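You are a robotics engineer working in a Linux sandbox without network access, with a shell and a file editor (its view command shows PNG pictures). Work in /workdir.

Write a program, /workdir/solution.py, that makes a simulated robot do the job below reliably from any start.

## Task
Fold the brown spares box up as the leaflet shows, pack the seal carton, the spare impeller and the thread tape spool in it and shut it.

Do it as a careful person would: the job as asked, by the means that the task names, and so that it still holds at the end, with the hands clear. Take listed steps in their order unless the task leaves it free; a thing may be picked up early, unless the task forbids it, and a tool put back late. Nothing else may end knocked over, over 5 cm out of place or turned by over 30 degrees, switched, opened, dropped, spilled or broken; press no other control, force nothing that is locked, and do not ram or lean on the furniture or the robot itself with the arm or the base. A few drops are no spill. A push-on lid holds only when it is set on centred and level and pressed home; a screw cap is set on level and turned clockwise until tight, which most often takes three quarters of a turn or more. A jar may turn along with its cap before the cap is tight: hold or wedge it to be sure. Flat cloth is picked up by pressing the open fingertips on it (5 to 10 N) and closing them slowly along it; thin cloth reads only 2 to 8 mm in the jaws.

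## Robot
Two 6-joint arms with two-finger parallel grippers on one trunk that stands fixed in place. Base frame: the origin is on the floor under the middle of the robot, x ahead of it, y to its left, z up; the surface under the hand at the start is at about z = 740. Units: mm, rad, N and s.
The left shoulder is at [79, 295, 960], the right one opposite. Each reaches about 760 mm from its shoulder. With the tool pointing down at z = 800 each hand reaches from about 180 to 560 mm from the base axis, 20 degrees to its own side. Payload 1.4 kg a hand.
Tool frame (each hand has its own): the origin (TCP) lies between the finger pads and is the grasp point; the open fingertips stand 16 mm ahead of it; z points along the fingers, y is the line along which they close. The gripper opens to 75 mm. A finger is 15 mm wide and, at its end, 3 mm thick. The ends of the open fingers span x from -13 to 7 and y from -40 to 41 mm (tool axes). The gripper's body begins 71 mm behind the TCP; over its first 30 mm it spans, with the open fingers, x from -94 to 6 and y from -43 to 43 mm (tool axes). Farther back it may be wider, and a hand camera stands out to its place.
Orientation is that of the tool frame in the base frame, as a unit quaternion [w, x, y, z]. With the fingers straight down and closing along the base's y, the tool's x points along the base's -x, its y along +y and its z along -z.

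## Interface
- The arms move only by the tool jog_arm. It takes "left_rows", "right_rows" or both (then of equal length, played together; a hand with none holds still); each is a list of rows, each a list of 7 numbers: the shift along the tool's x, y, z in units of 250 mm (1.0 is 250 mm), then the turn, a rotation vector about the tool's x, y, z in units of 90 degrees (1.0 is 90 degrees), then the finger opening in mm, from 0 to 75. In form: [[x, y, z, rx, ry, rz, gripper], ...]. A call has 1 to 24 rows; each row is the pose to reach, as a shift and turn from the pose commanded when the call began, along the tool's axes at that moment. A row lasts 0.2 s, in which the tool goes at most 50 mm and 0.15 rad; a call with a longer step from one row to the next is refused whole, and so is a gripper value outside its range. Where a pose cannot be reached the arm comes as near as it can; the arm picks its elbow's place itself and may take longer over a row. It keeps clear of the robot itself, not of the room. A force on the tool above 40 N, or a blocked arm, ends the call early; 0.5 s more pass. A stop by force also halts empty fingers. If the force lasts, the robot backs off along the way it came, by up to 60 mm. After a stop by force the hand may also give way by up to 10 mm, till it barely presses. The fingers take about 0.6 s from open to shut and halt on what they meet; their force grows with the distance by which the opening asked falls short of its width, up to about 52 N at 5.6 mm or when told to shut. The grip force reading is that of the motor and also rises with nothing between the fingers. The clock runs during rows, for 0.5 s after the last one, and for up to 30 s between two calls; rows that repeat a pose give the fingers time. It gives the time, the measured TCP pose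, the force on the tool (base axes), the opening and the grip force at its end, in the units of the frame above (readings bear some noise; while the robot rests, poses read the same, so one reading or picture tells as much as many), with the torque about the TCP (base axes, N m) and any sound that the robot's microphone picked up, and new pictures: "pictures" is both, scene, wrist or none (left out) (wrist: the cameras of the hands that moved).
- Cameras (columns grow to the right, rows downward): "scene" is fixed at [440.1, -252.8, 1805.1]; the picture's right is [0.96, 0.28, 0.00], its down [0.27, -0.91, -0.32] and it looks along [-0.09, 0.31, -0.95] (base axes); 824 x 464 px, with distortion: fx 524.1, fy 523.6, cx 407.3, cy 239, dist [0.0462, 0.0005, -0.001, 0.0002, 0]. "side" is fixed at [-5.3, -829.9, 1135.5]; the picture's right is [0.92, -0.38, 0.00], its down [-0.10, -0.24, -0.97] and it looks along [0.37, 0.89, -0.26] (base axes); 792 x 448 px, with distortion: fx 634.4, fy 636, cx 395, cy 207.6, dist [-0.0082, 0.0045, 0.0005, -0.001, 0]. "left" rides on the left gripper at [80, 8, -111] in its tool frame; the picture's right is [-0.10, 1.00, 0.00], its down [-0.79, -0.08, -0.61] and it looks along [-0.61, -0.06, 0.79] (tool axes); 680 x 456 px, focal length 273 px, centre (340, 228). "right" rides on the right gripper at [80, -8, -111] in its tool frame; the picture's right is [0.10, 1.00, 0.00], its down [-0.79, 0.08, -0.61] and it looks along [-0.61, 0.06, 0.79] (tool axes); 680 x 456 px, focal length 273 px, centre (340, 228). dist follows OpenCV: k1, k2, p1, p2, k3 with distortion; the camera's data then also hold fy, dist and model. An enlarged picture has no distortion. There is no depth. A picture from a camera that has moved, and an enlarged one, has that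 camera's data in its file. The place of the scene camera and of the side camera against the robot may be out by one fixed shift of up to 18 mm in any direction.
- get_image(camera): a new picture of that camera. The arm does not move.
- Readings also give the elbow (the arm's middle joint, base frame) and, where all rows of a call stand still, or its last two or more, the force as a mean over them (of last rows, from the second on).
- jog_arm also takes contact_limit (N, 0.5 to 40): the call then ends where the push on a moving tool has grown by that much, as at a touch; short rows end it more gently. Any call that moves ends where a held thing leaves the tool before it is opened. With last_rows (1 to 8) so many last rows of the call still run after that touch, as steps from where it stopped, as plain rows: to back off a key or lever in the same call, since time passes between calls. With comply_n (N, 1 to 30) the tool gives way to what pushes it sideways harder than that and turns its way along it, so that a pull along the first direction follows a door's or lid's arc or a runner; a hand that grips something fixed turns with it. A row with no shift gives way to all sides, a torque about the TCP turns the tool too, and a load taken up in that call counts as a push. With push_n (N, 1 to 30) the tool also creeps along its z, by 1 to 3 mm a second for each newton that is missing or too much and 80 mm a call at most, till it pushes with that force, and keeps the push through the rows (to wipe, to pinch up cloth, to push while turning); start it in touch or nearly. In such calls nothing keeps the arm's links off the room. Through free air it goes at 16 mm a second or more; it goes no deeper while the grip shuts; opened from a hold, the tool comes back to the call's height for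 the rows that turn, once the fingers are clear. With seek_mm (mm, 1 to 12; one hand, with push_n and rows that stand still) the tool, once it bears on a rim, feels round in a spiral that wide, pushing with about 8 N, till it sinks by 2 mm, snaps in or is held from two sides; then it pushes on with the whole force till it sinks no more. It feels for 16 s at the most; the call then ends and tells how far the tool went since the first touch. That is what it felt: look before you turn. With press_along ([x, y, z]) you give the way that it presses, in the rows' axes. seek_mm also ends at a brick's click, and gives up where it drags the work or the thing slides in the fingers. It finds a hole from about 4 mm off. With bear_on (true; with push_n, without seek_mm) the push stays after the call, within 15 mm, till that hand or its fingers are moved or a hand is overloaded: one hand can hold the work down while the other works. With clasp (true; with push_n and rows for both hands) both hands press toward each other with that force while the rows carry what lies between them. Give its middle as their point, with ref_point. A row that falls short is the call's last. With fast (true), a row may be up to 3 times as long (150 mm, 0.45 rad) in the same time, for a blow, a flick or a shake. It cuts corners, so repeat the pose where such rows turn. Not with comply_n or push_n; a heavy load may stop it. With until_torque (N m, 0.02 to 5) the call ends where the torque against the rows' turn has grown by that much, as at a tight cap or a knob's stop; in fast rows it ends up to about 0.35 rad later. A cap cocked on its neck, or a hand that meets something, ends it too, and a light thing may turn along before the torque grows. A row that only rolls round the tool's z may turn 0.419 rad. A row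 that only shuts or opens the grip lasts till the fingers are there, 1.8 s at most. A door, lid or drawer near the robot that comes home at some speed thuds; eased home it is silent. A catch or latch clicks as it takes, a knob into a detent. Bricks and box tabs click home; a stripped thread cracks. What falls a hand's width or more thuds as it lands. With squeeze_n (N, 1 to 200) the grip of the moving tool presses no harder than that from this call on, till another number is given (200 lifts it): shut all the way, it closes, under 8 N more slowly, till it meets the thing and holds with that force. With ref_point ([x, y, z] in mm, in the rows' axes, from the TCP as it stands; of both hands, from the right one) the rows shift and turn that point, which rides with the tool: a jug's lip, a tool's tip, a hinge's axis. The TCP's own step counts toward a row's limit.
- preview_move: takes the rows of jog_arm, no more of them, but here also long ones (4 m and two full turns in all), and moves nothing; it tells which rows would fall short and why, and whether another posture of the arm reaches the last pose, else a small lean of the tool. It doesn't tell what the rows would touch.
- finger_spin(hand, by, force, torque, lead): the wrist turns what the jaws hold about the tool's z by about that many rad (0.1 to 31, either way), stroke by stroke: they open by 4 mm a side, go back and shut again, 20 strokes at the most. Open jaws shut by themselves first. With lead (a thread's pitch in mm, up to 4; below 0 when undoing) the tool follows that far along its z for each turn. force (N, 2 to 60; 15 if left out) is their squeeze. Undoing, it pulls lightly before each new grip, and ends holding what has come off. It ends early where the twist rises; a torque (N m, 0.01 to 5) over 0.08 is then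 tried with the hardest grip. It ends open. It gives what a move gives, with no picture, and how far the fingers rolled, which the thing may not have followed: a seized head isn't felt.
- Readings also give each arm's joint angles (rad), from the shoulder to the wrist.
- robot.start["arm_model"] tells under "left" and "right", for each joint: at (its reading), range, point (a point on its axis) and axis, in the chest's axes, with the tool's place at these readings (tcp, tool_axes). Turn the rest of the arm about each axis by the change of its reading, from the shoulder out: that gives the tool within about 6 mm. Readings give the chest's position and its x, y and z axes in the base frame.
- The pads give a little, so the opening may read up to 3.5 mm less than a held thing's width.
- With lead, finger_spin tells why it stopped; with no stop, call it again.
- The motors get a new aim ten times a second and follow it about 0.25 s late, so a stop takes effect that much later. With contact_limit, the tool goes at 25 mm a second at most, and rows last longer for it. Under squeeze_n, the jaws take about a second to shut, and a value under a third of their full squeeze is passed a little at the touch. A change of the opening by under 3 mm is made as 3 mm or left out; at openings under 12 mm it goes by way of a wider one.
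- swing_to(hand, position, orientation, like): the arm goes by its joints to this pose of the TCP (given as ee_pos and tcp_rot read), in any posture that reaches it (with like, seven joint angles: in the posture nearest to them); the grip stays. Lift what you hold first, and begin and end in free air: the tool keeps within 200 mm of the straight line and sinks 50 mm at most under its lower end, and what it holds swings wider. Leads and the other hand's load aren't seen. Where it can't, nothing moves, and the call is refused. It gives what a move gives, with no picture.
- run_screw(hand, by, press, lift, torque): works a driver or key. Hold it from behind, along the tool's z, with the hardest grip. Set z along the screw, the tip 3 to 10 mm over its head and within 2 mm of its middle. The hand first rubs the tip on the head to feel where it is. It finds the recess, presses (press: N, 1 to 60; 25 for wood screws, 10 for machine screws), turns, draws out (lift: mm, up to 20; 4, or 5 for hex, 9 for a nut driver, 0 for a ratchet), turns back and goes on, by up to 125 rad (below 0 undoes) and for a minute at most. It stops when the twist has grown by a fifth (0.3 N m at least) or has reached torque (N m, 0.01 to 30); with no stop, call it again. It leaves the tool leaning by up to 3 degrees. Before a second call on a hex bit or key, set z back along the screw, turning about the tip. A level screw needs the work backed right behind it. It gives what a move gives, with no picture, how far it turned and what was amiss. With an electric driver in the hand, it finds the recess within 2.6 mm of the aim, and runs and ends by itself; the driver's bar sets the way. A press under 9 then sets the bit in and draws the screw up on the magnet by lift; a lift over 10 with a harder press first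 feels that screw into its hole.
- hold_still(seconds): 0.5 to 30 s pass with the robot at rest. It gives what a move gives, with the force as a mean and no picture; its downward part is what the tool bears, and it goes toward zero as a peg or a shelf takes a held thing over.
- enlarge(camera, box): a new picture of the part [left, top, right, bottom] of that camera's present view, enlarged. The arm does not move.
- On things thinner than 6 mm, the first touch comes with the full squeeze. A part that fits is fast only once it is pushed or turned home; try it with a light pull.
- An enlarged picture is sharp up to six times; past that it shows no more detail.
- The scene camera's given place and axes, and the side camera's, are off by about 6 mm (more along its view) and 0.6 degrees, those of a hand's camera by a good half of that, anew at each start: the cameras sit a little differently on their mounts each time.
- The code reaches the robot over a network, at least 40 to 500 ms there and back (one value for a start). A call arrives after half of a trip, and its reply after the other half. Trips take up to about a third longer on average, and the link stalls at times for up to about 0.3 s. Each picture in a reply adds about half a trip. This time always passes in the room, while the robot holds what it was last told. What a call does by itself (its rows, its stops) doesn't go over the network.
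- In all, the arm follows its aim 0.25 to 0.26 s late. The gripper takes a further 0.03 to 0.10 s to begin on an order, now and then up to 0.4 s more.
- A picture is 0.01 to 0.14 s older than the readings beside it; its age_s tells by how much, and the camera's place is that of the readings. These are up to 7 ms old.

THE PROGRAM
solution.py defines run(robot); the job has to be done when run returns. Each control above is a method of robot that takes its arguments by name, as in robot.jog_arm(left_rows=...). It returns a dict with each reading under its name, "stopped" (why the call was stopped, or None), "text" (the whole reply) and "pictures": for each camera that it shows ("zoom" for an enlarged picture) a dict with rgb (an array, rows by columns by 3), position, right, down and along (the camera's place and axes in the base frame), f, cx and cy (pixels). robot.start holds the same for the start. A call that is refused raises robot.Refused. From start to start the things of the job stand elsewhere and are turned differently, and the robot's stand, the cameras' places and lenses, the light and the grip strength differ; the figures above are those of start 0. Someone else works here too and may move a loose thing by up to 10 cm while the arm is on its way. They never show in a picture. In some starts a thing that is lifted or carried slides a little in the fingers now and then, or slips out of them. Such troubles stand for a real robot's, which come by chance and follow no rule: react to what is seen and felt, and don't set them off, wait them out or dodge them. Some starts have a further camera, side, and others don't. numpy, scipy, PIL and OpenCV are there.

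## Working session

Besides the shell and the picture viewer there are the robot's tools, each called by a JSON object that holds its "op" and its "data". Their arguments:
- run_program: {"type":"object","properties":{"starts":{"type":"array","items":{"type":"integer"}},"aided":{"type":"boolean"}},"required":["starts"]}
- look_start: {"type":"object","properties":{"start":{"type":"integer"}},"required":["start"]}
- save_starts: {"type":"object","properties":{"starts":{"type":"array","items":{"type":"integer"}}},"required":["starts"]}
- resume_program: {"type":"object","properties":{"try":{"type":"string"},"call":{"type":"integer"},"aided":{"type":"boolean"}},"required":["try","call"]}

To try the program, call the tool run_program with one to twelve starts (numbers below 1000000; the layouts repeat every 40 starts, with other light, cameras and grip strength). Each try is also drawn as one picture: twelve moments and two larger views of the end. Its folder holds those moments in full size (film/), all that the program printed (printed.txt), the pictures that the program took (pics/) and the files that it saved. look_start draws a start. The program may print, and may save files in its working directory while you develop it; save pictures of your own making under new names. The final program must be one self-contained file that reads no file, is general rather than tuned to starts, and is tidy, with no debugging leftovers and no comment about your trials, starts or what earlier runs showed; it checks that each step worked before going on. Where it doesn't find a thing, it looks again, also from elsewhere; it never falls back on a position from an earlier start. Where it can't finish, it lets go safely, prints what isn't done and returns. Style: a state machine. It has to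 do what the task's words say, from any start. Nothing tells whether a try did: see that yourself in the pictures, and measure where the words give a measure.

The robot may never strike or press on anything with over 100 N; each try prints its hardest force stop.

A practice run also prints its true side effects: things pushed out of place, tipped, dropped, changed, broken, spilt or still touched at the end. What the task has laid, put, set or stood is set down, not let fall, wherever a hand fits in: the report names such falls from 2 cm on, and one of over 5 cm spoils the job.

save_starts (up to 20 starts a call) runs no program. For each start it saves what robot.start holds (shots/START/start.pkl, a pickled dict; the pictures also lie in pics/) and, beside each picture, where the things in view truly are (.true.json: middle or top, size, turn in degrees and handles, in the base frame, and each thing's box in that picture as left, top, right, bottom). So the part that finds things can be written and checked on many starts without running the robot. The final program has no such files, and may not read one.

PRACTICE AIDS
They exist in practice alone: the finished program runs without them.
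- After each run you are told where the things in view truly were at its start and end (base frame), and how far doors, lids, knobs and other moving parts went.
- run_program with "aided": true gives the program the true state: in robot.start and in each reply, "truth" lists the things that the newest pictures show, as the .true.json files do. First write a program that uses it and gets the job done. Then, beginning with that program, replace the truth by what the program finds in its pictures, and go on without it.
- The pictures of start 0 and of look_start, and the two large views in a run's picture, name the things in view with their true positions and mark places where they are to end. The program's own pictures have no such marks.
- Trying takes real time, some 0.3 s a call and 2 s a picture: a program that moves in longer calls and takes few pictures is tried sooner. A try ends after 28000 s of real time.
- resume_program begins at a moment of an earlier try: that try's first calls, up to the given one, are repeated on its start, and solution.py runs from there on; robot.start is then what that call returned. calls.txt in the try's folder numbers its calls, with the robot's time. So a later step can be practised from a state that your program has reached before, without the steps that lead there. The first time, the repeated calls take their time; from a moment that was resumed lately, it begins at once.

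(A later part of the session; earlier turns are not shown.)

```bash
cd /workdir && sed -n 420,800p job.py
```

```text
        finger = (hand_points(gap)[:4 * len(FINGER)] - TIP * Z).reshape(2, -1, 3) @ self.take.R.T + self.take.tip + CARD * Z
        return finger[:, finger[0, :, 2] < height, :2]

    def pose(self, up=0, spot=None):
        return self.take.pose(self.spot if spot is None else spot, CARD + up - BENCH)

    def keys(self):
        return [(self.pose(up, spot), self.gap) for spot in (self.spot, self.final) for up in (self.ABOVE, 0)]


class Reseat(Put):
    """A packed part is taken anew, as near its middle as the walls allow, and is moved to its slot."""

    LOWEST = 4

    def __init__(self, part, direction, lean, others):
        self.take, self.gap = Take(direction, lean), part.width + 10
        fingers = self.fingers(self.gap, 55)
        spot = np.clip(part.spot[:2], self.WALLS[0] - fingers.min((0, 1)), self.WALLS[1] - fingers.max((0, 1)))
        along, across = np.abs(turn(Z, rad(-direction))[:2, :2] @ (spot - part.spot[:2]))
        room = min([8] + [gap_between(shape, fixed, spot[None])[0] for fixed in others for shape in self.fingers(self.gap, 20)])
        self.lands = np.array([part.slot[0], max(part.spot[1], part.slot[1]), 0])
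        self.spot = np.array([*spot, 0])
        self.final = self.spot + (self.lands - part.spot) * [1, 1, 0]
        self.cost = along + 3 * across + 2 * (8 - room) + .1 * abs(lean)
        self.fits = along < (6 if part.is_round else 14) and across < 4 and room > 0
        self.label = ('reseat', part.name, direction, lean, self.spot[:2], self.final[:2], round(room, 1))


def place_frames(places):
    """Rotations and shifts of box frames from rows of x, y and yaw."""
    c, s, zero = np.cos(places[:, 2]), np.sin(places[:, 2]), np.zeros(len(places))
    return np.stack([c, -s, zero, s, c, zero, zero, zero, zero + 1], -1).reshape(-1, 3, 3), np.c_[places[:, :2], zero + BENCH]


# ---------------------------------------------------------------- where to do a step

class Planner:
    """Finds a hand and a way for a step, a place for the box at which there is one, and a route to that place."""

    AXES = np.arange(220, 680, 20), np.arange(-380, 580, 20), rad(np.arange(0, 360, 10))
    CORNER, VOXEL, VOXELS = np.array([-100, -800, BENCH]), 8, (140, 200, 48)
    LEVER = np.array([1, 1, 170])       # a turn of one radian counts as so many millimetres

    def __init__(self, rig, scout):
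        self.rig, self.belief, self.scout = rig, rig.belief, scout
        self.field = self.things = None
        self.chosen, self.failed = [], []       # hands with their ways
        self.barred = []                        # places to which no hand can slide the box from where it is

    def note_failure(self):
        self.failed, self.chosen = self.failed + self.chosen, []

    def failures(self, hand, way):
        """How often much the same way has gone wrong."""
        return sum(hand == h and np.linalg.norm(way.tips[0] - w.tips[0]) < 25 and np.trace(way.turns[0].T @ w.turns[0]) > 2.98 for h, w in self.failed)

    def voxels(self, points):
        cells = np.clip((points - self.CORNER) / self.VOXEL + .5, 0, np.array(self.VOXELS) - 1).astype(int)
        return tuple(np.moveaxis(cells, -1, 0))

    def map_room(self):
        """Maps how far each point lies from the robot's trunk and from the things on the bench."""
        empty, self.things = np.ones(self.VOXELS, bool), cKDTree(np.vstack([self.CORNER, *self.rig.obstacles.values()]))
        empty[self.voxels(self.things.data)] = False
        points = np.moveaxis(np.indices(self.VOXELS), 0, -1) * self.VOXEL + self.CORNER
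        self.field = np.minimum(distance_transform_edt(empty) * self.VOXEL, trunk_distance(points))

    def room(self, points, places):
        """How far points that go with the box stay from all else."""
        R, t = place_frames(places)
        return self.field[self.voxels(points @ R.transpose(0, 2, 1) + t[:, None])].min(1)

    def on_bench(self, places, points):
        """How far points that go with the box stay within the bench's near edges."""
        R, t = place_frames(places)
        return ((R[:, :2, :2] @ np.transpose(points)).min(2) + t[:, :2] - self.scout.bench[0]).min(1)

    def free(self, places):
        """How much room the box has at these places; too little where it would not lie safely on the bench."""
        points = panel_points(self.belief.angles())
        points = np.vstack([points[::60], outline_of(points), outline_of(points[points[:, 2] < 12], 20)])
        return np.minimum(self.on_bench(places, PANELS['base'][3] + PANELS['B'][3]) + 46, self.room(points, places))

    def distance_from(self, tree, places):
        """How far the box at these places stays from some points, up to 40 mm."""
        R, t = place_frames(places)
        points = panel_points(self.belief.angles())[::11] @ R.transpose(0, 2, 1) + t[:, None]
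        return tree.query(points, distance_upper_bound=40)[0].min(1)

    def clear_of_box(self, ways):
        """Those ways in which the hand keeps off the panels that it is not to touch."""
        angles, trees, kept = self.belief.angles(), {}, []
        for way in ways:
            if way.touches not in trees:
                points = panel_points(angles, [name for name in NAMES if name not in way.touches])
                trees[way.touches] = cKDTree(np.vstack([points[points[:, 2] > 12], [0, 0, 1e4]]))
            poses, way.gaps = zip(*way.keys())
            way.tips, way.turns = map(np.array, zip(*poses))
            hands = np.array([(hand_points(gap) - TIP * Z) @ R.T + tip for (tip, R), gap in zip(poses, way.gaps)])
            way.points, way.while_held = hands.reshape(-1, 3), hands[:way.held].reshape(-1, 3)
            room = trees[way.touches].query(hands[:way.still], distance_upper_bound=20)[0].min()
            if room > 6 and hands[:, -len(HAND_BODY):, 2].min() > 10:
                way.penalty = way.cost + 20 - min(room, 20)
                heights = way.points[:, 2]
                way.outline = np.vstack([way.sweeps] + [outline_of(way.points[heights < top]) for top in (heights.min() + 25, 125, 999)
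                                                        if top > heights.min()])
                kept.append(way)
        return kept

    def pair(self, ways, holding):
        """Notes for each way which holds leave it room."""
        for way in ways:
            tree = cKDTree(way.while_held)
            way.holds = np.array([tree.query(hold.points[::3], distance_upper_bound=30)[0].min() > 22 for hold in holding], bool)

    def joints(self, hand, way, places):
        R, t = place_frames(places)
        q, slack = self.rig.arms[hand].chain.inverse(way.tips @ R.transpose(0, 2, 1) + t[:, None], R[:, None] @ way.turns,
                                                     self.belief.offsets(hand))
        return q, slack.min(1)

    def reaches(self, hand, ways, places, wanted):
        """For each way and place, whether the hand gets there."""
        good = np.zeros((len(ways), len(places)), bool)
        for row, way in zip(good, ways):
            allowed = hand in way.hands and self.failures(hand, way) < 2
            left = np.flatnonzero(allowed & (self.on_bench(places, way.rests) > 100 * wanted - 5))
            left = left[self.joints(hand, way, places[left])[1] > wanted]
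            left = left[self.room(way.outline, places[left]) > 8 + 70 * wanted]
            row[left] = hand not in way.reserved or self.distance_from(way.reserved[hand], places[left]) > 11 + 70 * wanted
        return good

    def ranked(self, hand, ways, place, other_arm, wanted):
        """The ways that this hand can take at a place, the best first, each with its worth and the arm's joints."""
        trees = self.things, *other_arm
        tried = [(way, *self.joints(hand, way, place)) for way, good in zip(ways, self.reaches(hand, ways, place, wanted)) if good[0]]
        tried = [(min(100 * slack[0], 30) - way.penalty - 15 * self.failures(hand, way), way, q[0]) for way, q, slack in tried]
        for worth, way, q in sorted(tried, key=lambda entry: -entry[0])[:20]:
            room = min(self.rig.clearance(hand, k, gap, trees, False) for k, gap in zip(q, way.gaps))
            if room > 8 + 70 * wanted + 6 * self.failures(hand, way):
                yield worth + min(room - 30, 0), way, q

    def at(self, place, ways, holding, wanted):
        """The working hand, its way and the other hand's hold; or None."""
        place, choices = np.atleast_2d(place), []
        (R,), (t,) = place_frames(place)
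        for hand in HANDS:
            for worth, way, q in islice(self.ranked(hand, ways, place, self.rig.parked_trees(other(hand)), wanted), 3):
                if not holding:
                    choices.append((worth, hand, way, None))
                    continue
                swept = self.rig.arm_trees(hand, q[:way.held], way.gaps)
                raised, holder = cKDTree(way.raised @ R.T + t), self.rig.arms[other(hand)].chain
                fitting = ((min(worth, hold_worth), hand, way, hold)
                           for hold_worth, hold, k in self.ranked(other(hand), list(compress(holding, way.holds)), place, swept, wanted)
                           if raised.query(holder.surface(k[-1], 10), distance_upper_bound=20)[0].min() > 14)
                choices += islice(fitting, 3)
        return max(choices, key=lambda choice: choice[0])[1:] if choices else None

    def change(self, start, goal):
        change = goal - start
        change[..., 2] = (change[..., 2] + np.pi) % (2 * np.pi) - np.pi
        return change

    def standing_sides(self):
        return [name for name in 'LR' if self.belief.angles()[name] > 48]

    def routes(self):
        """The cost of sliding the box to each place of a grid, and each one's forerunner. Only a side can turn it."""
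        here, turns = self.belief.x[Belief.BOX], (-1, 0, 1) if self.standing_sides() else (0,)
        self.grid = np.stack(np.meshgrid(*self.AXES, indexing='ij'), -1).reshape(-1, 3) + [0, 0, here[2]]
        room, shape = self.free(self.grid), [len(axis) for axis in self.AXES]
        reached = np.min([np.linalg.norm(self.grid[:, :2] - arm.chain.foot[:2], axis=1) for arm in self.rig.arms.values()], 0) < 640
        distance = np.linalg.norm(self.change(here, self.grid) * self.LEVER, axis=1)
        usable = reached & (room >= np.minimum(self.free(here[None])[0] + distance / 8 - 4, 14))
        for place in self.barred:
            usable &= np.linalg.norm(self.change(self.grid, place) * self.LEVER, axis=1) > 24
        cells, index = np.indices(shape).reshape(3, -1).T, np.arange(len(room))
        near = np.flatnonzero(usable & (distance < 45) & np.isin((cells[:, 2] + 1) % shape[2] - 1, turns))
        links = [(np.full(len(near), len(room)), near, distance[near] + 1)]
        for step in product((-1, 0, 1), (-1, 0, 1), turns):
            to = np.ravel_multi_index((cells + step).T, shape, mode=('clip', 'clip', 'wrap'))
            keep = usable & usable[to] & (to != index)
            length = np.linalg.norm(self.change(self.grid[keep], self.grid[to[keep]]) * self.LEVER, axis=1)
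            links.append((index[keep], to[keep], length * np.interp(room[to[keep]], [10, 35], [3, 1])))
        source, target, cost = map(np.concatenate, zip(*links))
        graph = csr_matrix((cost, (source, target)), (len(room) + 1,) * 2)
        cost, before = dijkstra(graph, indices=len(room), return_predecessors=True)
        return np.where(room > 16, cost[:-1], np.inf), before

    def station(self, ways, holding, wanted, farthest=np.inf):
        """A route to the nearest place at which one of the ways can be taken, or None."""
        cost, before = self.routes()
        order = np.argsort(cost)[:(cost < farthest).sum()]
        failed, tries = np.full((1, 3), 1e4), np.full((len(HANDS), len(ways)), 40)
        for cells in np.array_split(order, len(order) // 1000 + 1):
            likely = np.array([self.reaches(hand, ways, self.grid[cells], wanted) for hand in HANDS])
            for hand, works in zip(HANDS, likely) if holding else ():
                left = np.flatnonzero(works.any(0))
                held = self.reaches(other(hand), holding, self.grid[cells[left]], wanted)
                works[:, left] &= np.array([way.holds for way in ways]) @ held
            for cell, works in zip(cells, np.moveaxis(likely, -1, 0)):
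                if not (tries[works] > 0).any() or np.linalg.norm(self.change(self.grid[cell], failed) * self.LEVER, axis=1).min() < 38:
                    continue
                if self.at(self.grid[cell], ways, holding, wanted):
                    route = [cell]
                    while before[route[0]] < len(self.grid):
                        route.insert(0, before[route[0]])
                    return list(self.grid[route])
                failed, tries = np.vstack([failed, self.grid[cell]]), tries - works
        return None

    def surest(self, ways, holding):
        """The ways up to the lowest grade for which a place is near enough."""
        for grade in sorted({way.grade for way in ways})[:-1]:
            surer = [way for way in ways if way.grade <= grade]
            if self.station(surer, holding, .16, 420):
                return surer
        return ways

    def path(self, goal):
        """Places on the straight way from where the box is to the goal."""
        start = self.belief.x[Belief.BOX]
        change = self.change(start, goal)
        return start + np.linspace(0, 1, int(np.linalg.norm(change * self.LEVER) / 14) + 2)[:, None] * change

    def carrier(self, route):
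        """The farthest place of a route to which one hand can slide the box, with that hand and its hold; or None."""
        angles, changes = self.belief.angles(), self.change(self.belief.x[Belief.BOX], np.array(route)) * self.LEVER
        by_side = handles(self.standing_sides(), angles)
        if np.linalg.norm(changes[-1]) < 3:
            holding = []
        elif not by_side or len(self.barred) > 3 and angles['F'] < 80 and abs(changes[0, 2]) < 3:
            holding, route = self.clear_of_box(holds(25)), route[:1] if by_side else route
        else:
            holding = self.clear_of_box(by_side)
        for goal in route[::-1]:
            path = self.path(goal)
            room = self.free(path)
            if goal is not route[0] and room.min() < min(room[0] - 5, 12):
                continue
            tried = [(hand, way, *self.joints(hand, way, path)) for hand in HANDS for way in holding]
            tried = [(way.penalty + 15 * self.failures(hand, way) - min(100 * slack.min(), 30), hand, way, q) for hand, way, q, slack in tried
                     if slack.min() > .08 and self.room(way.outline, path).min() > 13]
            for _, hand, way, q in sorted(tried, key=lambda entry: entry[0])[:12]:
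                trees = self.things, *self.rig.parked_trees(other(hand))
                if min(self.rig.clearance(hand, k, way.GAP, trees, False) for k in q[::3, 1]) > 12:
                    self.chosen = [(hand, way)]
                    return goal, hand, way
        self.barred.append(route[0])
        return None


# ---------------------------------------------------------------- the steps

class Carrier:
    """Picks the parts up from the bench and sets them down on it."""

    ABOVE, LEANS = 58, (-25, -12, 0, 15, 25, 35, 44)

    def __init__(self, rig, scout):
        self.rig, self.scout = rig, scout
        self.failed = []        # hands with the poses at which they did not get or set down a part
        self.goes = Counter()   # how often each part was to be laid aside

    def note(self, *args, **options):
        pass

    def trees(self, hand, part, with_box=True):
        """All that a hand has to keep clear of while it handles a part."""
        R, t = self.rig.belief.box()
        things = [points for name, points in self.rig.obstacles.items() if name != part.name]
        things += [panel_points(self.rig.belief.angles()) @ R.T + t] * with_box
        return cKDTree(np.vstack(things)), *self.rig.parked_trees(other(hand))

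    def worth(self, hand, poses, gap, trees, margin=.03):
        """How easily a hand gets to these poses; 0 if it does not."""
        q, slack = self.rig.arms[hand].chain.inverse(*map(np.array, zip(*poses)), self.rig.belief.offsets(hand))
        room = slack.min() > margin and min(self.rig.clearance(hand, k, gap, trees, False) for k in q)
        (tip, R), *_ = poses
        failures = sum(hand == h and np.linalg.norm(tip - t) < 25 and np.trace(R.T @ turned) > 2.8 for h, t, turned in self.failed)
        return (min(100 * slack.min(), 25) + 1.5 * min(room, 20)) * (room > 6) * max(1 - failures / 2, 0)

    def takes(self, hand, part, leans, trees, to_pack=True):
        """The ways in which a hand can take a part, the best first. Any will do to lay it aside."""
        step, margin = 15 if part.is_round else 180 if to_pack else 90, .11 if to_pack else .03
        takes = [Take(direction, lean) for lean in leans for direction in range(0, 360, step)]
        worth = [self.worth(hand, [take.pose(part.place, up) for up in (0, self.ABOVE)], 75, trees, margin) for take in takes]
        order = np.argsort([.3 * abs(take.lean) - w for take, w in zip(takes, worth)])
        return [takes[i] for i in order if worth[i]]

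    def room_needed(self, part, lean):
        """For each hand that can take a part, at least once the box is out of its way, a tree of the room that this takes."""
        needed = {}
        for with_box, hand in product((True, False), HANDS):
            if hand not in needed and (takes := self.takes(hand, part, [lean], self.trees(hand, part, with_box))):
                chain = self.rig.arms[hand].chain
                joints = [chain.inverse(*takes[0].pose(part.place, up))[0] for up in (0, self.ABOVE)]
                needed[hand] = cKDTree(np.vstack([chain.surface(q, 75) for q in joints]))
        return needed

    def confirm(self, hand, part):
        """Looks from the hand whether the part still lies where it was."""
        before = part.place
        if part not in self.scout.spot_parts(self.rig.glance(hand)):
            part.missed.append(before)
            self.scout.put_down(part, None)
            raise Trouble(f'the {part.name} is not where it was')
        if np.linalg.norm((part.place - before) * [1, 1, 50]) > 25:
            raise Trouble(f'the {part.name} has been moved')

    def straddle(self, hand, part, take):
        """Sets the open fingertips on the bench, on both sides of a part's middle."""
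        rig, (tip, R) = self.rig, take.pose(part.place)
        rig.move(hand, dict(tip=tip + 35 * Z, R=R), dict(tip=tip + 5 * Z, step=8))
        rig.settle(hand, 2)
        rig.touch_down(hand)
        for _ in range(2):
            here = rig.tip(hand)[0]
            place = self.scout.sight(part, rig.glance(hand), tip[2] - here[2])
            off = np.zeros(3) if place is None else (tip - here + place - part.place) * [1, 1, 0]
            self.note('  straddle', here - tip, place is not None, off @ R)
            if abs(off @ np.cross(R[:, 1], Z)) < 4 or np.linalg.norm(off) > 25:
                break
            rig.shift(hand, 10 * Z, off)
            rig.touch_down(hand)

    def pick(self, hand, part, take):
        rig, arm = self.rig, self.rig.arms[hand]
        rig.park(other(hand))
        self.failed.append((hand, *take.pose(part.place)))      # until it has worked
        rig.travel(hand, *take.pose(part.place, self.ABOVE), 75)
        self.confirm(hand, part)
        self.straddle(hand, part, take)
        rig.move(hand, dict(grip=0, rows=7), squeeze_n=rig.PART_SQUEEZE)
        place, (tip, R) = part.place, take.pose(part.place)
        self.note(' picked', part.name, place[:2], take.direction, take.lean, hand=hand, truth=True)
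        self.scout.put_down(part, None)
        if not -9 < arm.gap - np.ptp(part.corners @ heading(take.direction + 90)) < 4:
            raise Trouble(f'the {part.name} is not between the fingers')
        arm.load = (part.points(place) - tip) @ R + TIP * Z
        rig.move(hand, dict(tip=tip + 34 * Z, step=10))
        self.still_holds(hand, part)
        self.failed.pop()

    def still_holds(self, hand, part):
        if self.rig.arms[hand].gap < 25:
            raise Trouble(f'the {part.name} has slipped out of the fingers')

    def release(self, hand, gap, up):
        arm = self.rig.arms[hand]
        arm.grip, arm.load = arm.gap, None
        self.rig.move(hand, dict(grip=gap), dict(rows=3), squeeze_n=200)
        self.rig.move(hand, dict(tip=self.rig.tip(hand)[0] + up * Z, step=10))

    def set_down(self, hand, part, take, place):
        """False, with the part still in the hand, if there is no bench to be felt."""
        self.failed.append((hand, *take.pose(place)))
        self.rig.travel(hand, *take.pose(place, 34), 0)
        self.still_holds(hand, part)
        self.rig.move(hand, dict(tip=take.pose(place, 6)[0], step=8))
        if not self.rig.touch_down(hand):
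            self.rig.move(hand, dict(tip=take.pose(place, 34)[0], step=8))
            return False
        self.release(hand, 75, self.ABOVE)
        self.scout.put_down(part, place)
        self.confirm(hand, part)
        self.failed.pop()
        return True

    def move_aside(self, part):
        """Lays a part far to the right, where it is out of the way and handy to pack; False if no hand can take it."""
        for each in self.scout.parts:
            self.scout.locate(each)
        (x0, y0), (x1, y1) = self.scout.bench
        spots = np.mgrid[y0 + 100:y1 - 100:25, max(x0 + 70, 290):x1 - 55:25].reshape(2, -1).T[:, ::-1]
        for hand in HANDS[::-1]:
            trees, foot = self.trees(hand, part), self.rig.arms[hand].chain.foot
            takes = self.takes(hand, part, self.LEANS, trees, False)
            for spot in spots[trees[0].query(np.insert(spots, 2, BENCH, axis=1))[0] > 75] if takes else ():
```

```bash
cd /workdir && sed -n 800,1200p job.py
```

```text
            for spot in spots[trees[0].query(np.insert(spots, 2, BENCH, axis=1))[0] > 75] if takes else ():
                for take, swerve in product(takes[:4], (0, 45, -45, 90, -90)):
                    place = np.array([*spot, np.arctan2(*(foot[:2] - spot)[::-1]) + rad(swerve - take.direction)])
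                    if all(self.worth(hand, [t.pose(place), t.pose(place, self.ABOVE)], 75, trees) > 42
                           for t in (take, Take(take.direction * part.is_round, 15))):
                        self.carry(hand, part, take, place)
                        return True
        return False

    def carry(self, hand, part, take, place):
        self.note('aside', hand, part.name, place[:2])
        self.goes[part] += 1
        origin = part.place
        self.pick(hand, part, take)
        if self.set_down(hand, part, take, place):
            part.aside = place
        else:
            self.scout.bench[0, 1] = max(self.scout.bench[0, 1], place[1] + 20)
            self.set_down(hand, part, take, origin)

    def pull(self, part):
        """Hooks the shut fingertips into a part that lies too far off and draws it nearer."""
        rig, hand = self.rig, self.scout.nearer_hand(part.points(part.place).mean(0))
        trees, home = self.trees(hand, part), unit([*rig.arms[hand].chain.foot[:2] - part.place[:2], 0])

        def tips(R):
            tip = np.array([*part.place[:2], BENCH + part.height - 4]) - (part.catch(-home) + 14) * home + 2 * R[:, 0] * [1, 1, 0]
            return tip + 40 * Z + 25 * home, tip, tip + 90 * home, tip + 100 * home + 50 * Z

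        turns = [upright(home, lean) @ turn(Z, rad(roll)) for lean in (36, 42, 48, 54, 60) for roll in (-90, 90, -65, 65)]
        worth = [min(self.worth(hand, [(tip, R) for tip in tips(R)], 0, trees), 45) for R in turns]
        if not max(worth):
            raise Trouble(f'the {part.name} is out of reach')
        R = turns[np.argmax(worth)]
        rig.park(other(hand))
        rig.travel(hand, tips(R)[0], R, 75)
        self.confirm(hand, part)
        _, hooked, nearer, off = tips(R)
        rig.move(hand, dict(tip=hooked + 16 * Z, grip=0, rows=5))
        rig.settle(hand, 2)
        rig.move(hand, dict(tip=hooked + 6 * Z, step=3))
        rig.touch_down(hand)
        self.note(' hooked', part.name, rig.tip(hand)[0] - hooked, rig.arms[hand].chain.tip(rig.aim(hand))[0] - hooked, hand=hand, truth=True)
        rig.shift(hand, nearer - hooked)
        self.note(' drawn', part.name, rig.tip(hand)[0] - nearer, hand=hand, truth=True)
        rig.move(hand, dict(tip=nearer + 20 * Z, step=4), dict(tip=off, step=10), dict(grip=75, rows=3))
        self.note(' pulled', part.name, np.argmax(worth), hand=hand, truth=True)
        self.scout.put_down(part, None)
        self.scout.spot_parts(rig.glance(hand))

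    def clear_away(self):
        """Moves aside that part which lies most in the way; False if there is none left."""
        loose = [part for part in self.scout.parts if part.place is not None and part.spot is None]
        loose = [part for part in loose if not part.lies_near(part.aside, 40) and self.goes[part] < 4]
        return any(map(self.move_aside, sorted(loose, key=lambda part: np.linalg.norm(part.place[:2] - (400, 50)))))


class Folder:
    """The steps that are done on the box."""

    def __init__(self, rig, scout):
        self.rig, self.belief, self.scout, self.planner = rig, rig.belief, scout, Planner(rig, scout)
        self.carrier = Carrier(rig, scout)
        self.outcomes = ()
        self.tight = []     # sides that may be in a wing's way
        self.reseated = Counter()
        self.lid_went_down = False

    def note(self, *args, **options):
        pass

    def leg(self, pose, **options):
        R, t = self.belief.box()
        return dict(tip=R @ pose[0] + t, R=R @ pose[1], **options)

    def local(self, point):
        R, t = self.belief.box()
        return (point - t) @ R

    def miss(self, hand, pose):
        """How far the fingertips are from a pose, in the box frame."""
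        return self.local(self.rig.tip(hand)[0]) - pose[0]

    def insist(self, hand, pose, direction):
        """Pushes harder along a direction of the box frame while a crease holds the fingertips back; gives by how much."""
        force, extra = self.rig.arms[hand].force, 0
        for _ in range(4):
            short = -self.miss(hand, pose) @ direction
            if short < 1.5 or extra > 3.5:
                break
            extra = min(extra + .3 + .2 * short, 4)
            self.rig.move(hand, dict(force=force + extra * self.belief.box()[0] @ direction, rows=2), dict())
        return extra

    def approach(self, hand, pose, grip):
        """Goes to a pose by the box and looks at it from there."""
        self.rig.travel(hand, **self.leg(pose), grip=grip)
        before = self.belief.x[Belief.BOX].copy()
        self.check(hand)
        if np.linalg.norm(self.planner.change(before, self.belief.x[Belief.BOX]) * Planner.LEVER) > 22:
            raise Trouble('the box has been moved')

    def check(self, hand, guesses=({},)):
        if not self.belief.explain([self.rig.glance(hand)], guesses):
            raise Trouble('the box does not look as expected')

    def has_card(self, hand):
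        if self.rig.arms[hand].gap > 4:     # the jaws may be late
            self.rig.move(hand, dict(grip=0, rows=4))
        return 1 < self.rig.arms[hand].gap < 5

    def prepare(self, ways, holding=()):
        """Chooses how to do a step, having first slid the box to where it can be done."""
        planner, self.outcomes = self.planner, ()
        planner.chosen, planner.barred = [], []
        wanted, all_ways, holding = len(holding), planner.clear_of_box(ways), planner.clear_of_box(holding)
        if not all_ways or wanted and not holding:
            raise Trouble('the box leaves the hand no room')
        planner.pair(all_ways, holding)
        for count in range(18):
            self.scout.spot_parts(self.rig.overview())
            planner.map_room()
            ways = planner.surest(all_ways, holding) if count % 6 == 0 else ways
            here, margins = self.belief.x[Belief.BOX], (.07, .14, .22) if count else (.12,)
            choice = next(filter(None, (planner.at(here, ways, holding, margin) for margin in margins)), None)
            if choice:
                self.note('plan', choice[0], choice[1].label, choice[2] and choice[2].label)
                self.rig.park(other(choice[0]))
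                self.outcomes = choice[1].outcomes
                planner.chosen = [(hand, way) for hand, way in zip((choice[0], other(choice[0])), choice[1:]) if way]
                return choice
            route = planner.station(ways, holding, .22) or planner.station(ways, holding, .14)
            if not route and self.carrier.clear_away():
                continue
            route = route or planner.station(ways, holding, .09)
            if route and (slide := planner.carrier(route)):
                self.slide(*slide)
                planner.barred = []
            elif not route and planner.failed:
                planner.failed = []
            elif not route:
                break
        raise Trouble('there is no place at which the hands reach the box')

    def slide(self, goal, hand, way):
        """Slides the box over the bench: by a standing side, or under two fingertips while it is flat."""
        rig, by_side = self.rig, isinstance(way, Grasp)
        self.note('slide', hand, way.label, goal[:2], deg(goal[2]))
        self.rig.park(other(hand))
        if by_side:
            self.approach(hand, way.pose(40), way.GAP)
            if self.belief.angles()[way.name] < 45:
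                raise Trouble('the side lies too low to slide the box by')
            way.angles[way.name] = 87 if way.angles['F'] > 80 else min(self.belief.angles()[way.name] + way.rise, 87)
            rig.move(hand, self.leg(way.pose(), step=10), dict(grip=0, rows=5))
            if not self.has_card(hand):
                raise Trouble('the side is not between the fingers')
        else:
            self.hold(hand, way, 5)
        rows, path = [], self.planner.path(goal)
        force = 0 * Z if by_side else 2 * unit([*(path[-1] - path[0])[:2], 0]) - 5 * Z
        for place in path[1:]:
            self.belief.x[Belief.BOX] = place
            rows += rig.line(hand, **self.leg(way.pose()), force=force)
        rig.play(hand, rows)
        if by_side:
            rig.move(hand, dict(rows=2), dict(grip=way.GAP - 6, rows=4), self.leg(way.pose(45)), dict(grip=75, rows=2))
            self.belief.box_nudged(way.rise / 2, way.rise / 8)
        else:
            rig.move(hand, dict(rows=2), dict(force=-2 * Z, rows=4))
            self.let_go(hand, way)
        self.measure(hand)

    def ease_out(self, name):
        hand, way, _ = self.prepare(handles([name], self.belief.angles()))
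        self.slide(self.belief.x[Belief.BOX].copy(), hand, way)

    def hold(self, hand, way, press=12):
        self.approach(hand, way.pose(30), way.GAP)
        self.rig.move(hand, self.leg(way.pose(6)), self.leg(way.pose(-2), step=3))
        self.rig.move(hand, self.leg(way.pose(), force=-press * Z))
        self.belief.box_nudged(4, 1)

    def let_go(self, hand, way):
        self.rig.move(hand, dict(force=0 * Z), self.leg(way.pose(30)))
        self.belief.box_nudged(3, 1)

    def measure(self, hand, spread=8, otherwise=(), **expected):
        """Looks how far the creases stand after a step that may also have nudged the box."""
        self.belief.expect(spread, **expected)
        self.belief.box_nudged()
        self.check(hand, [{}, *otherwise])
        self.note(' seen', {n: f'{self.belief.angles()[n]:.0f}+-{self.belief.spread(n):.1f}' for n in expected}, truth=True)

    def pinch(self, hand, way):
        """Lifts the edge of a flat panel so that it stays off the bench."""
        rig, arm, width, tilt = self.rig, self.rig.arms[hand], way.width, -4
        gap = width + 7
        middle = width + 4.5 - gap / 2

        def tilting_moment():
            moment = arm.moment - np.cross(TIP * arm.pose[1][:, 2] / 1000, arm.felt)
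            return -moment @ self.belief.box()[0] @ way.axis

        def rolled(tilt):
            pose = way.pose(middle - gap / 2, 3, tilt, -gap / 2)
            return self.leg(pose, force=-7 / max(np.hypot(*pose[1][:2, 2]), .44) * Z, point=-way.outer * gap / 2 * Y)

        self.approach(hand, way.pose(middle, 30, tilt), 75)
        rig.move(hand, self.leg(way.pose(middle, 8, tilt), grip=gap, rows=3), self.leg(way.pose(middle, -1.5, tilt), step=3))
        rig.move(hand, self.leg(way.pose(middle, 1, tilt), force=-16 * Z))
        for count in range(16):     # until both fingertips bear
            outer_bears = tilting_moment() <= -.004 * gap
            if count and not outer_bears:
                break
            tilt += .5 if outer_bears else -2
            rig.move(hand, self.leg(way.pose(middle, 1, tilt), rows=2))
        moments = [tilting_moment()]  # dev
        tilt -= .5 * (tilting_moment() > .1)
        rig.move(hand, self.leg(way.pose(middle, 1, tilt), rows=2))
        moments += [tilting_moment()]  # dev
        rig.move(hand, dict(grip=width - 10, rows=8), squeeze_n=9 * arm.eased)      # less than makes the inner finger slide
        moments += [tilting_moment()]  # dev
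        gap, middle = arm.gap, (self.local(rig.tip(hand)[0]) - way.origin) @ way.out - 2
        gaps, level = [gap], tilt  # dev
        for goal, step in ((6, 1.2), (20, 3), (32, 3), (Pinch.TILT, 4)):
            if arm.gap < width - 8:
                break
            rig.move(hand, *map(rolled, between(tilt, goal, step)))
            tilt = goal
            gaps.append(arm.gap)  # dev
        else:
            rig.dwell(6)
        self.note('pinched', way.label[1:3], way.name, level, count, round(arm.eased, 2), *moments, gaps, truth=True)
        if tilt > 20:
            rig.move(hand, *map(rolled, between(tilt, 20, 5)))
        arm.grip = arm.gap
        rig.move(hand, dict(grip=75, force=0 * Z, rows=3), self.leg(way.pose(middle - gap / 2, 25, min(tilt, 15), -37)),
                 self.leg(way.pose(5, 45, 5, -37)), squeeze_n=200)
        likely = np.interp(tilt, [20, 32, Pinch.TILT], [0, 7, 18])
        self.measure(hand, 5, [{way.name: 18 * (likely < 10)}], **{way.name: likely})

    def scoop(self, hand, way):
        """Gets the outer finger under a lifted edge and shuts the jaws; gives how far from the crease the tips are."""
        rig, tilt, angle = self.rig, way.SCOOP, self.belief.angles()[way.name]
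        edge_x, edge_w = way.width * cos(angle), way.width * sin(angle)
        depth = min((edge_w - 5) / cos(tilt), 20)
        x, w, radius = edge_x + depth * sin(tilt), edge_w - depth * cos(tilt), way.width - depth

        def outer_tip(x, w, **options):
            return self.leg(way.pose(x, w, tilt, 16), **options)

        self.approach(hand, way.pose(x + 22, edge_w + 20, tilt, 16), 32)
        rig.move(hand, outer_tip(x + 10, w + 4, step=8), outer_tip(x + 6, w, step=4))
        rig.settle(hand, 1.5)
        rig.move(hand, outer_tip(x - 1, w, step=3))
        rig.settle(hand)
        rig.move(hand, dict(grip=4, rows=4), dict(), squeeze_n=10)
        rig.move(hand, self.leg(way.polar(radius - 1, 90 + tilt), step=4), dict(grip=0), dict(rows=2), squeeze_n=200)
        return radius

    def swing(self, hand, way):
        """Takes a lifted panel by its faces and bends it so far that it stays nearly upright."""
        rig, radius = self.rig, self.scoop(hand, way)
        top = way.top if way.width - radius > 10 else 75       # a shallow hold only serves to raise the edge further
        angle, held = 90 + way.SCOOP, self.has_card(hand)
        if held:
            rig.move(hand, *[self.leg(way.polar(radius, a), force=-np.interp(a, [100, 130], [3, 6]) * Z)
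                             for a in between(angle, top, 4)])
            rig.dwell(12 if top > 120 else 5)
            self.note(' held', way.width - radius, hand=hand, truth=True)
            angle = max(springs_back_to(top), angle)
            rig.move(hand, *[self.leg(way.polar(radius, a), force=0 * Z) for a in between(top, angle, 4)])
        rig.move(hand, dict(grip=24, rows=4), self.leg(way.polar(way.width + 15, angle)), self.leg(way.viewing(), grip=75))
        if held and top == way.FULL:      # the ears have rubbed on the walls beside them
            self.belief.expect(4, **{way.name + ear: -11 for ear in 'FB'})
        self.measure(hand, 6, [{way.name: a} for a in (0, 20, 40, 62)], **{way.name: springs_back_to(top) if held else 20})
        return held and top == way.top and (top == way.FULL or self.belief.angles()[way.name] > springs_back_to(top) - 8)

    def lift_edge(self, hand, way):
        for _ in range(6):
            if way.width * sin(self.belief.angles()[way.name]) > 12.5:
                return
            self.pinch(hand, way)
        raise Trouble(f'the edge of panel {way.name} does not come up')

    def stand(self, names):
        """Stands up whichever of these sides is handiest; the first one may only be raised enough to turn the box by."""
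        angles, tops = self.belief.angles(), [Swing.FULL] + [Swing.PART] * (not self.planner.standing_sides())
        hand, way, _ = self.prepare([(Swing if angles[name] > 17 else Stand)(name, side, lean, top) for name in names
                                     for side in (1, -1) for lean in (-12, 0, 12, 25, 35) for top in tops])
        for _ in range(3):
            self.lift_edge(hand, way)
            if self.swing(hand, way):
                return
            if self.belief.angles()[way.name] < 20:     # the finger has pushed at the edge instead of getting under it
                self.pinch(hand, way)

    def lift_inner_wall(self):
        hand, way, _ = self.prepare([Pinch('I', side, lean) for side in (1, -1) for lean in (-12, 0, 12, 25, 35)])
        self.lift_edge(hand, way)

    def turn_an_ear(self, names):
        angles = self.belief.angles()
        spots = [150, 205] + ([-85, -150] if angles['I'] < 5 else [100])
        hand, way, hold = self.prepare([EarTurn(name, angles, flip, lean) for name in names for flip in (1, -1)
                                        for lean in (-12, 0, 12)], holds(*spots))
        self.rig.park(hand)
        self.hold(other(hand), hold)
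        self.turn_ear(hand, way)
        self.let_go(other(hand), hold)

    def turn_ear(self, hand, way):
        rig, side = self.rig, way.name[0]
        self.approach(hand, way.first(40), 62)
        way.angles = self.belief.angles()
        start, rest = way.start(), springs_back_to(way.TOP)
        rig.move(hand, self.leg(way.first(), step=10), dict(grip=0, rows=7))
        rig.move(hand, self.leg(way.at(start), rows=2), *[self.leg(way.at(a)) for a in between(start, way.TOP, 5)])
        self.rig.dwell(12)
        self.note(' turned', hand=hand, truth=True)
        blocked = np.linalg.norm(self.miss(hand, way.at(way.TOP))) > 6
        rig.move(hand, *[self.leg(way.at(a)) for a in between(way.TOP, rest, 5)])
        rig.move(hand, dict(grip=24, rows=4), self.leg(way.at(rest, 40)), dict(grip=75, rows=2))
        self.measure(hand, 3, **{way.name: rest - 15 * blocked, side: way.SIDE})
        if blocked:
            self.planner.note_failure()

    def raise_wall(self, hand, way):
        rig, radius, inward = self.rig, self.scoop(hand, way.inner), self.belief.box()[0] @ Y
        if not self.has_card(hand):
            raise Trouble('the inner wall is not between the fingers')
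        rig.move(hand, *[self.leg(way.by_inner_wall(*k[:2], radius), force=k[2] * inward - k[3] * Z) for k in filled_in(way.RISE, 5)])
        self.note(' rise', hand=hand, truth=True)
        self.insist(hand, way.by_inner_wall(*way.RISE[-1, :2], radius), Y)
        rig.dwell(7)
        self.note(' risen', hand=hand, truth=True)
        rig.move(hand, dict(force=0 * Z, rows=3), *[self.leg(way.by_inner_wall(wall, 20, radius)) for wall in between(85, way.RAISED, 6)])
        rig.move(hand, dict(grip=30, rows=4), self.leg(way.by_inner_wall(way.RAISED, 20, 72), step=12),
                 self.leg(way.deep(way.RAISED, way.FLAT, 80), grip=75, rows=3))
        self.belief.expect(1.5, T=2)
        self.measure(hand, 5, F=way.RAISED, I=26)

    def break_top(self, hand, way):
        """With the jaws nearly in line with the wall, their depth does not hang on how the creases stand."""
        rig, wall, Rb = self.rig, np.clip(self.belief.angles()['F'], 45, 58), self.belief.box()[0]
        self.approach(hand, way.deep(wall, way.FLAT, 80), 75)
        pose, deeper = way.deep(wall, way.FLAT), 0
        for count in range(4):      # the closing jaws may ride up on the bent inner wall
            rig.move(hand, dict(grip=30 if count else 75, rows=3), self.leg(way.deep(wall, way.FLAT, -deeper), step=10))
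            rig.settle(hand)
            rig.move(hand, dict(grip=4, rows=8), dict(rows=2), dict(grip=0), dict(rows=2))
            short = -self.miss(hand, pose) @ pose[1][:, 2]
            self.note(' deep', deeper, short, self.miss(hand, pose), hand=hand, truth=True)
            if -1 < short < 1.5:
                break
            deeper = np.clip(deeper + .6 * (short - .3), -3, 4)

        def legs(*path):
            return [self.leg(way.deep(w, t), force=outward * Rb @ (sin(w) * way.out - cos(w) * Z) - down * Z)
                    for w, t, outward, down in filled_in(path, 10)]

        broken, steep = (way.LOW, way.TOP, 6, 0), (*way.AGAIN, -3, 3)
        rig.move(hand, *legs((wall, way.FLAT, 2, 0), ((wall + way.LOW) / 2, 55, 6, 0), broken))
        if np.linalg.norm(self.miss(hand, way.deep(way.LOW, way.TOP))) > 25:
            raise Trouble('the top of the front wall does not bend')
        rig.dwell(10)
        self.note(' top', hand=hand, truth=True)
        rig.move(hand, *legs(broken, (60, 60, -3, 1.5), steep))     # a push on a wall that leans far out would tip the box
        self.insist(hand, way.deep(*way.AGAIN), Y)
        rig.dwell(9)
        self.note(' again', hand=hand, truth=True)
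        rig.move(hand, *legs(steep, (way.RAISED, 55, 0, 0)), dict(grip=36, rows=4), self.leg(way.deep(way.RAISED, 60, 80)),
                 dict(grip=75, rows=2))
        self.measure(hand, 5, F=way.RAISED, T=52, I=15)

    def tuck(self, hand, way):
        """Rolls the inner wall over and squeezes it against the front wall until its tabs click into their slots."""
        rig, self.rig.clicks = self.rig, 0
        self.approach(hand, way.behind(self.belief.angles()['F'], 10, 60), 75)
        wall, inward = self.belief.angles()['F'], self.belief.box()[0] @ Y
        rig.move(hand, self.leg(way.behind(wall, 10), step=10))
        rig.settle(hand, 2)
        rig.move(hand, self.leg(way.behind(wall), step=4), *[
            self.leg(way.behind(a), force=min(1 + (a - wall) / 10, way.TUCK[0, 3]) * inward) for a in between(wall, 90, 5)])
        stiff = 1 + self.insist(hand, way.behind(90), Y) / way.TUCK[0, 3]
        self.note(' up', stiff, self.miss(hand, way.behind(90)), hand=hand, truth=True)
        for stage in zip(way.TUCK, way.TUCK[1:]):
            rig.move(hand, *[self.leg(way.astride(*k[:3]), grip=k[2], force=stiff * (k[3] * inward - k[4] * Z)) for k in filled_in(stage, 6)])
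        self.note(' roll', self.miss(hand, way.astride(*way.TUCK[-1, :3])), hand=hand, truth=True)
        if self.miss(hand, way.astride(*way.TUCK[-1, :3]))[2] > 20:
            raise Trouble('the inner wall does not roll over')
        self.clamp(hand, way)

    def clamp(self, hand, way):
        """Squeezes the inner wall over its slots. A light hold, pressed down, then slips and drags the tabs in."""
        rig = self.rig
        rig.move(hand, self.leg(way.astride(9, 0, 12), grip=12, force=0 * Z, rows=10), dict(rows=2))
        self.note(' clamp', hand=hand, truth=True)
        for squeeze in (12, 18):
            if rig.clicks:
```

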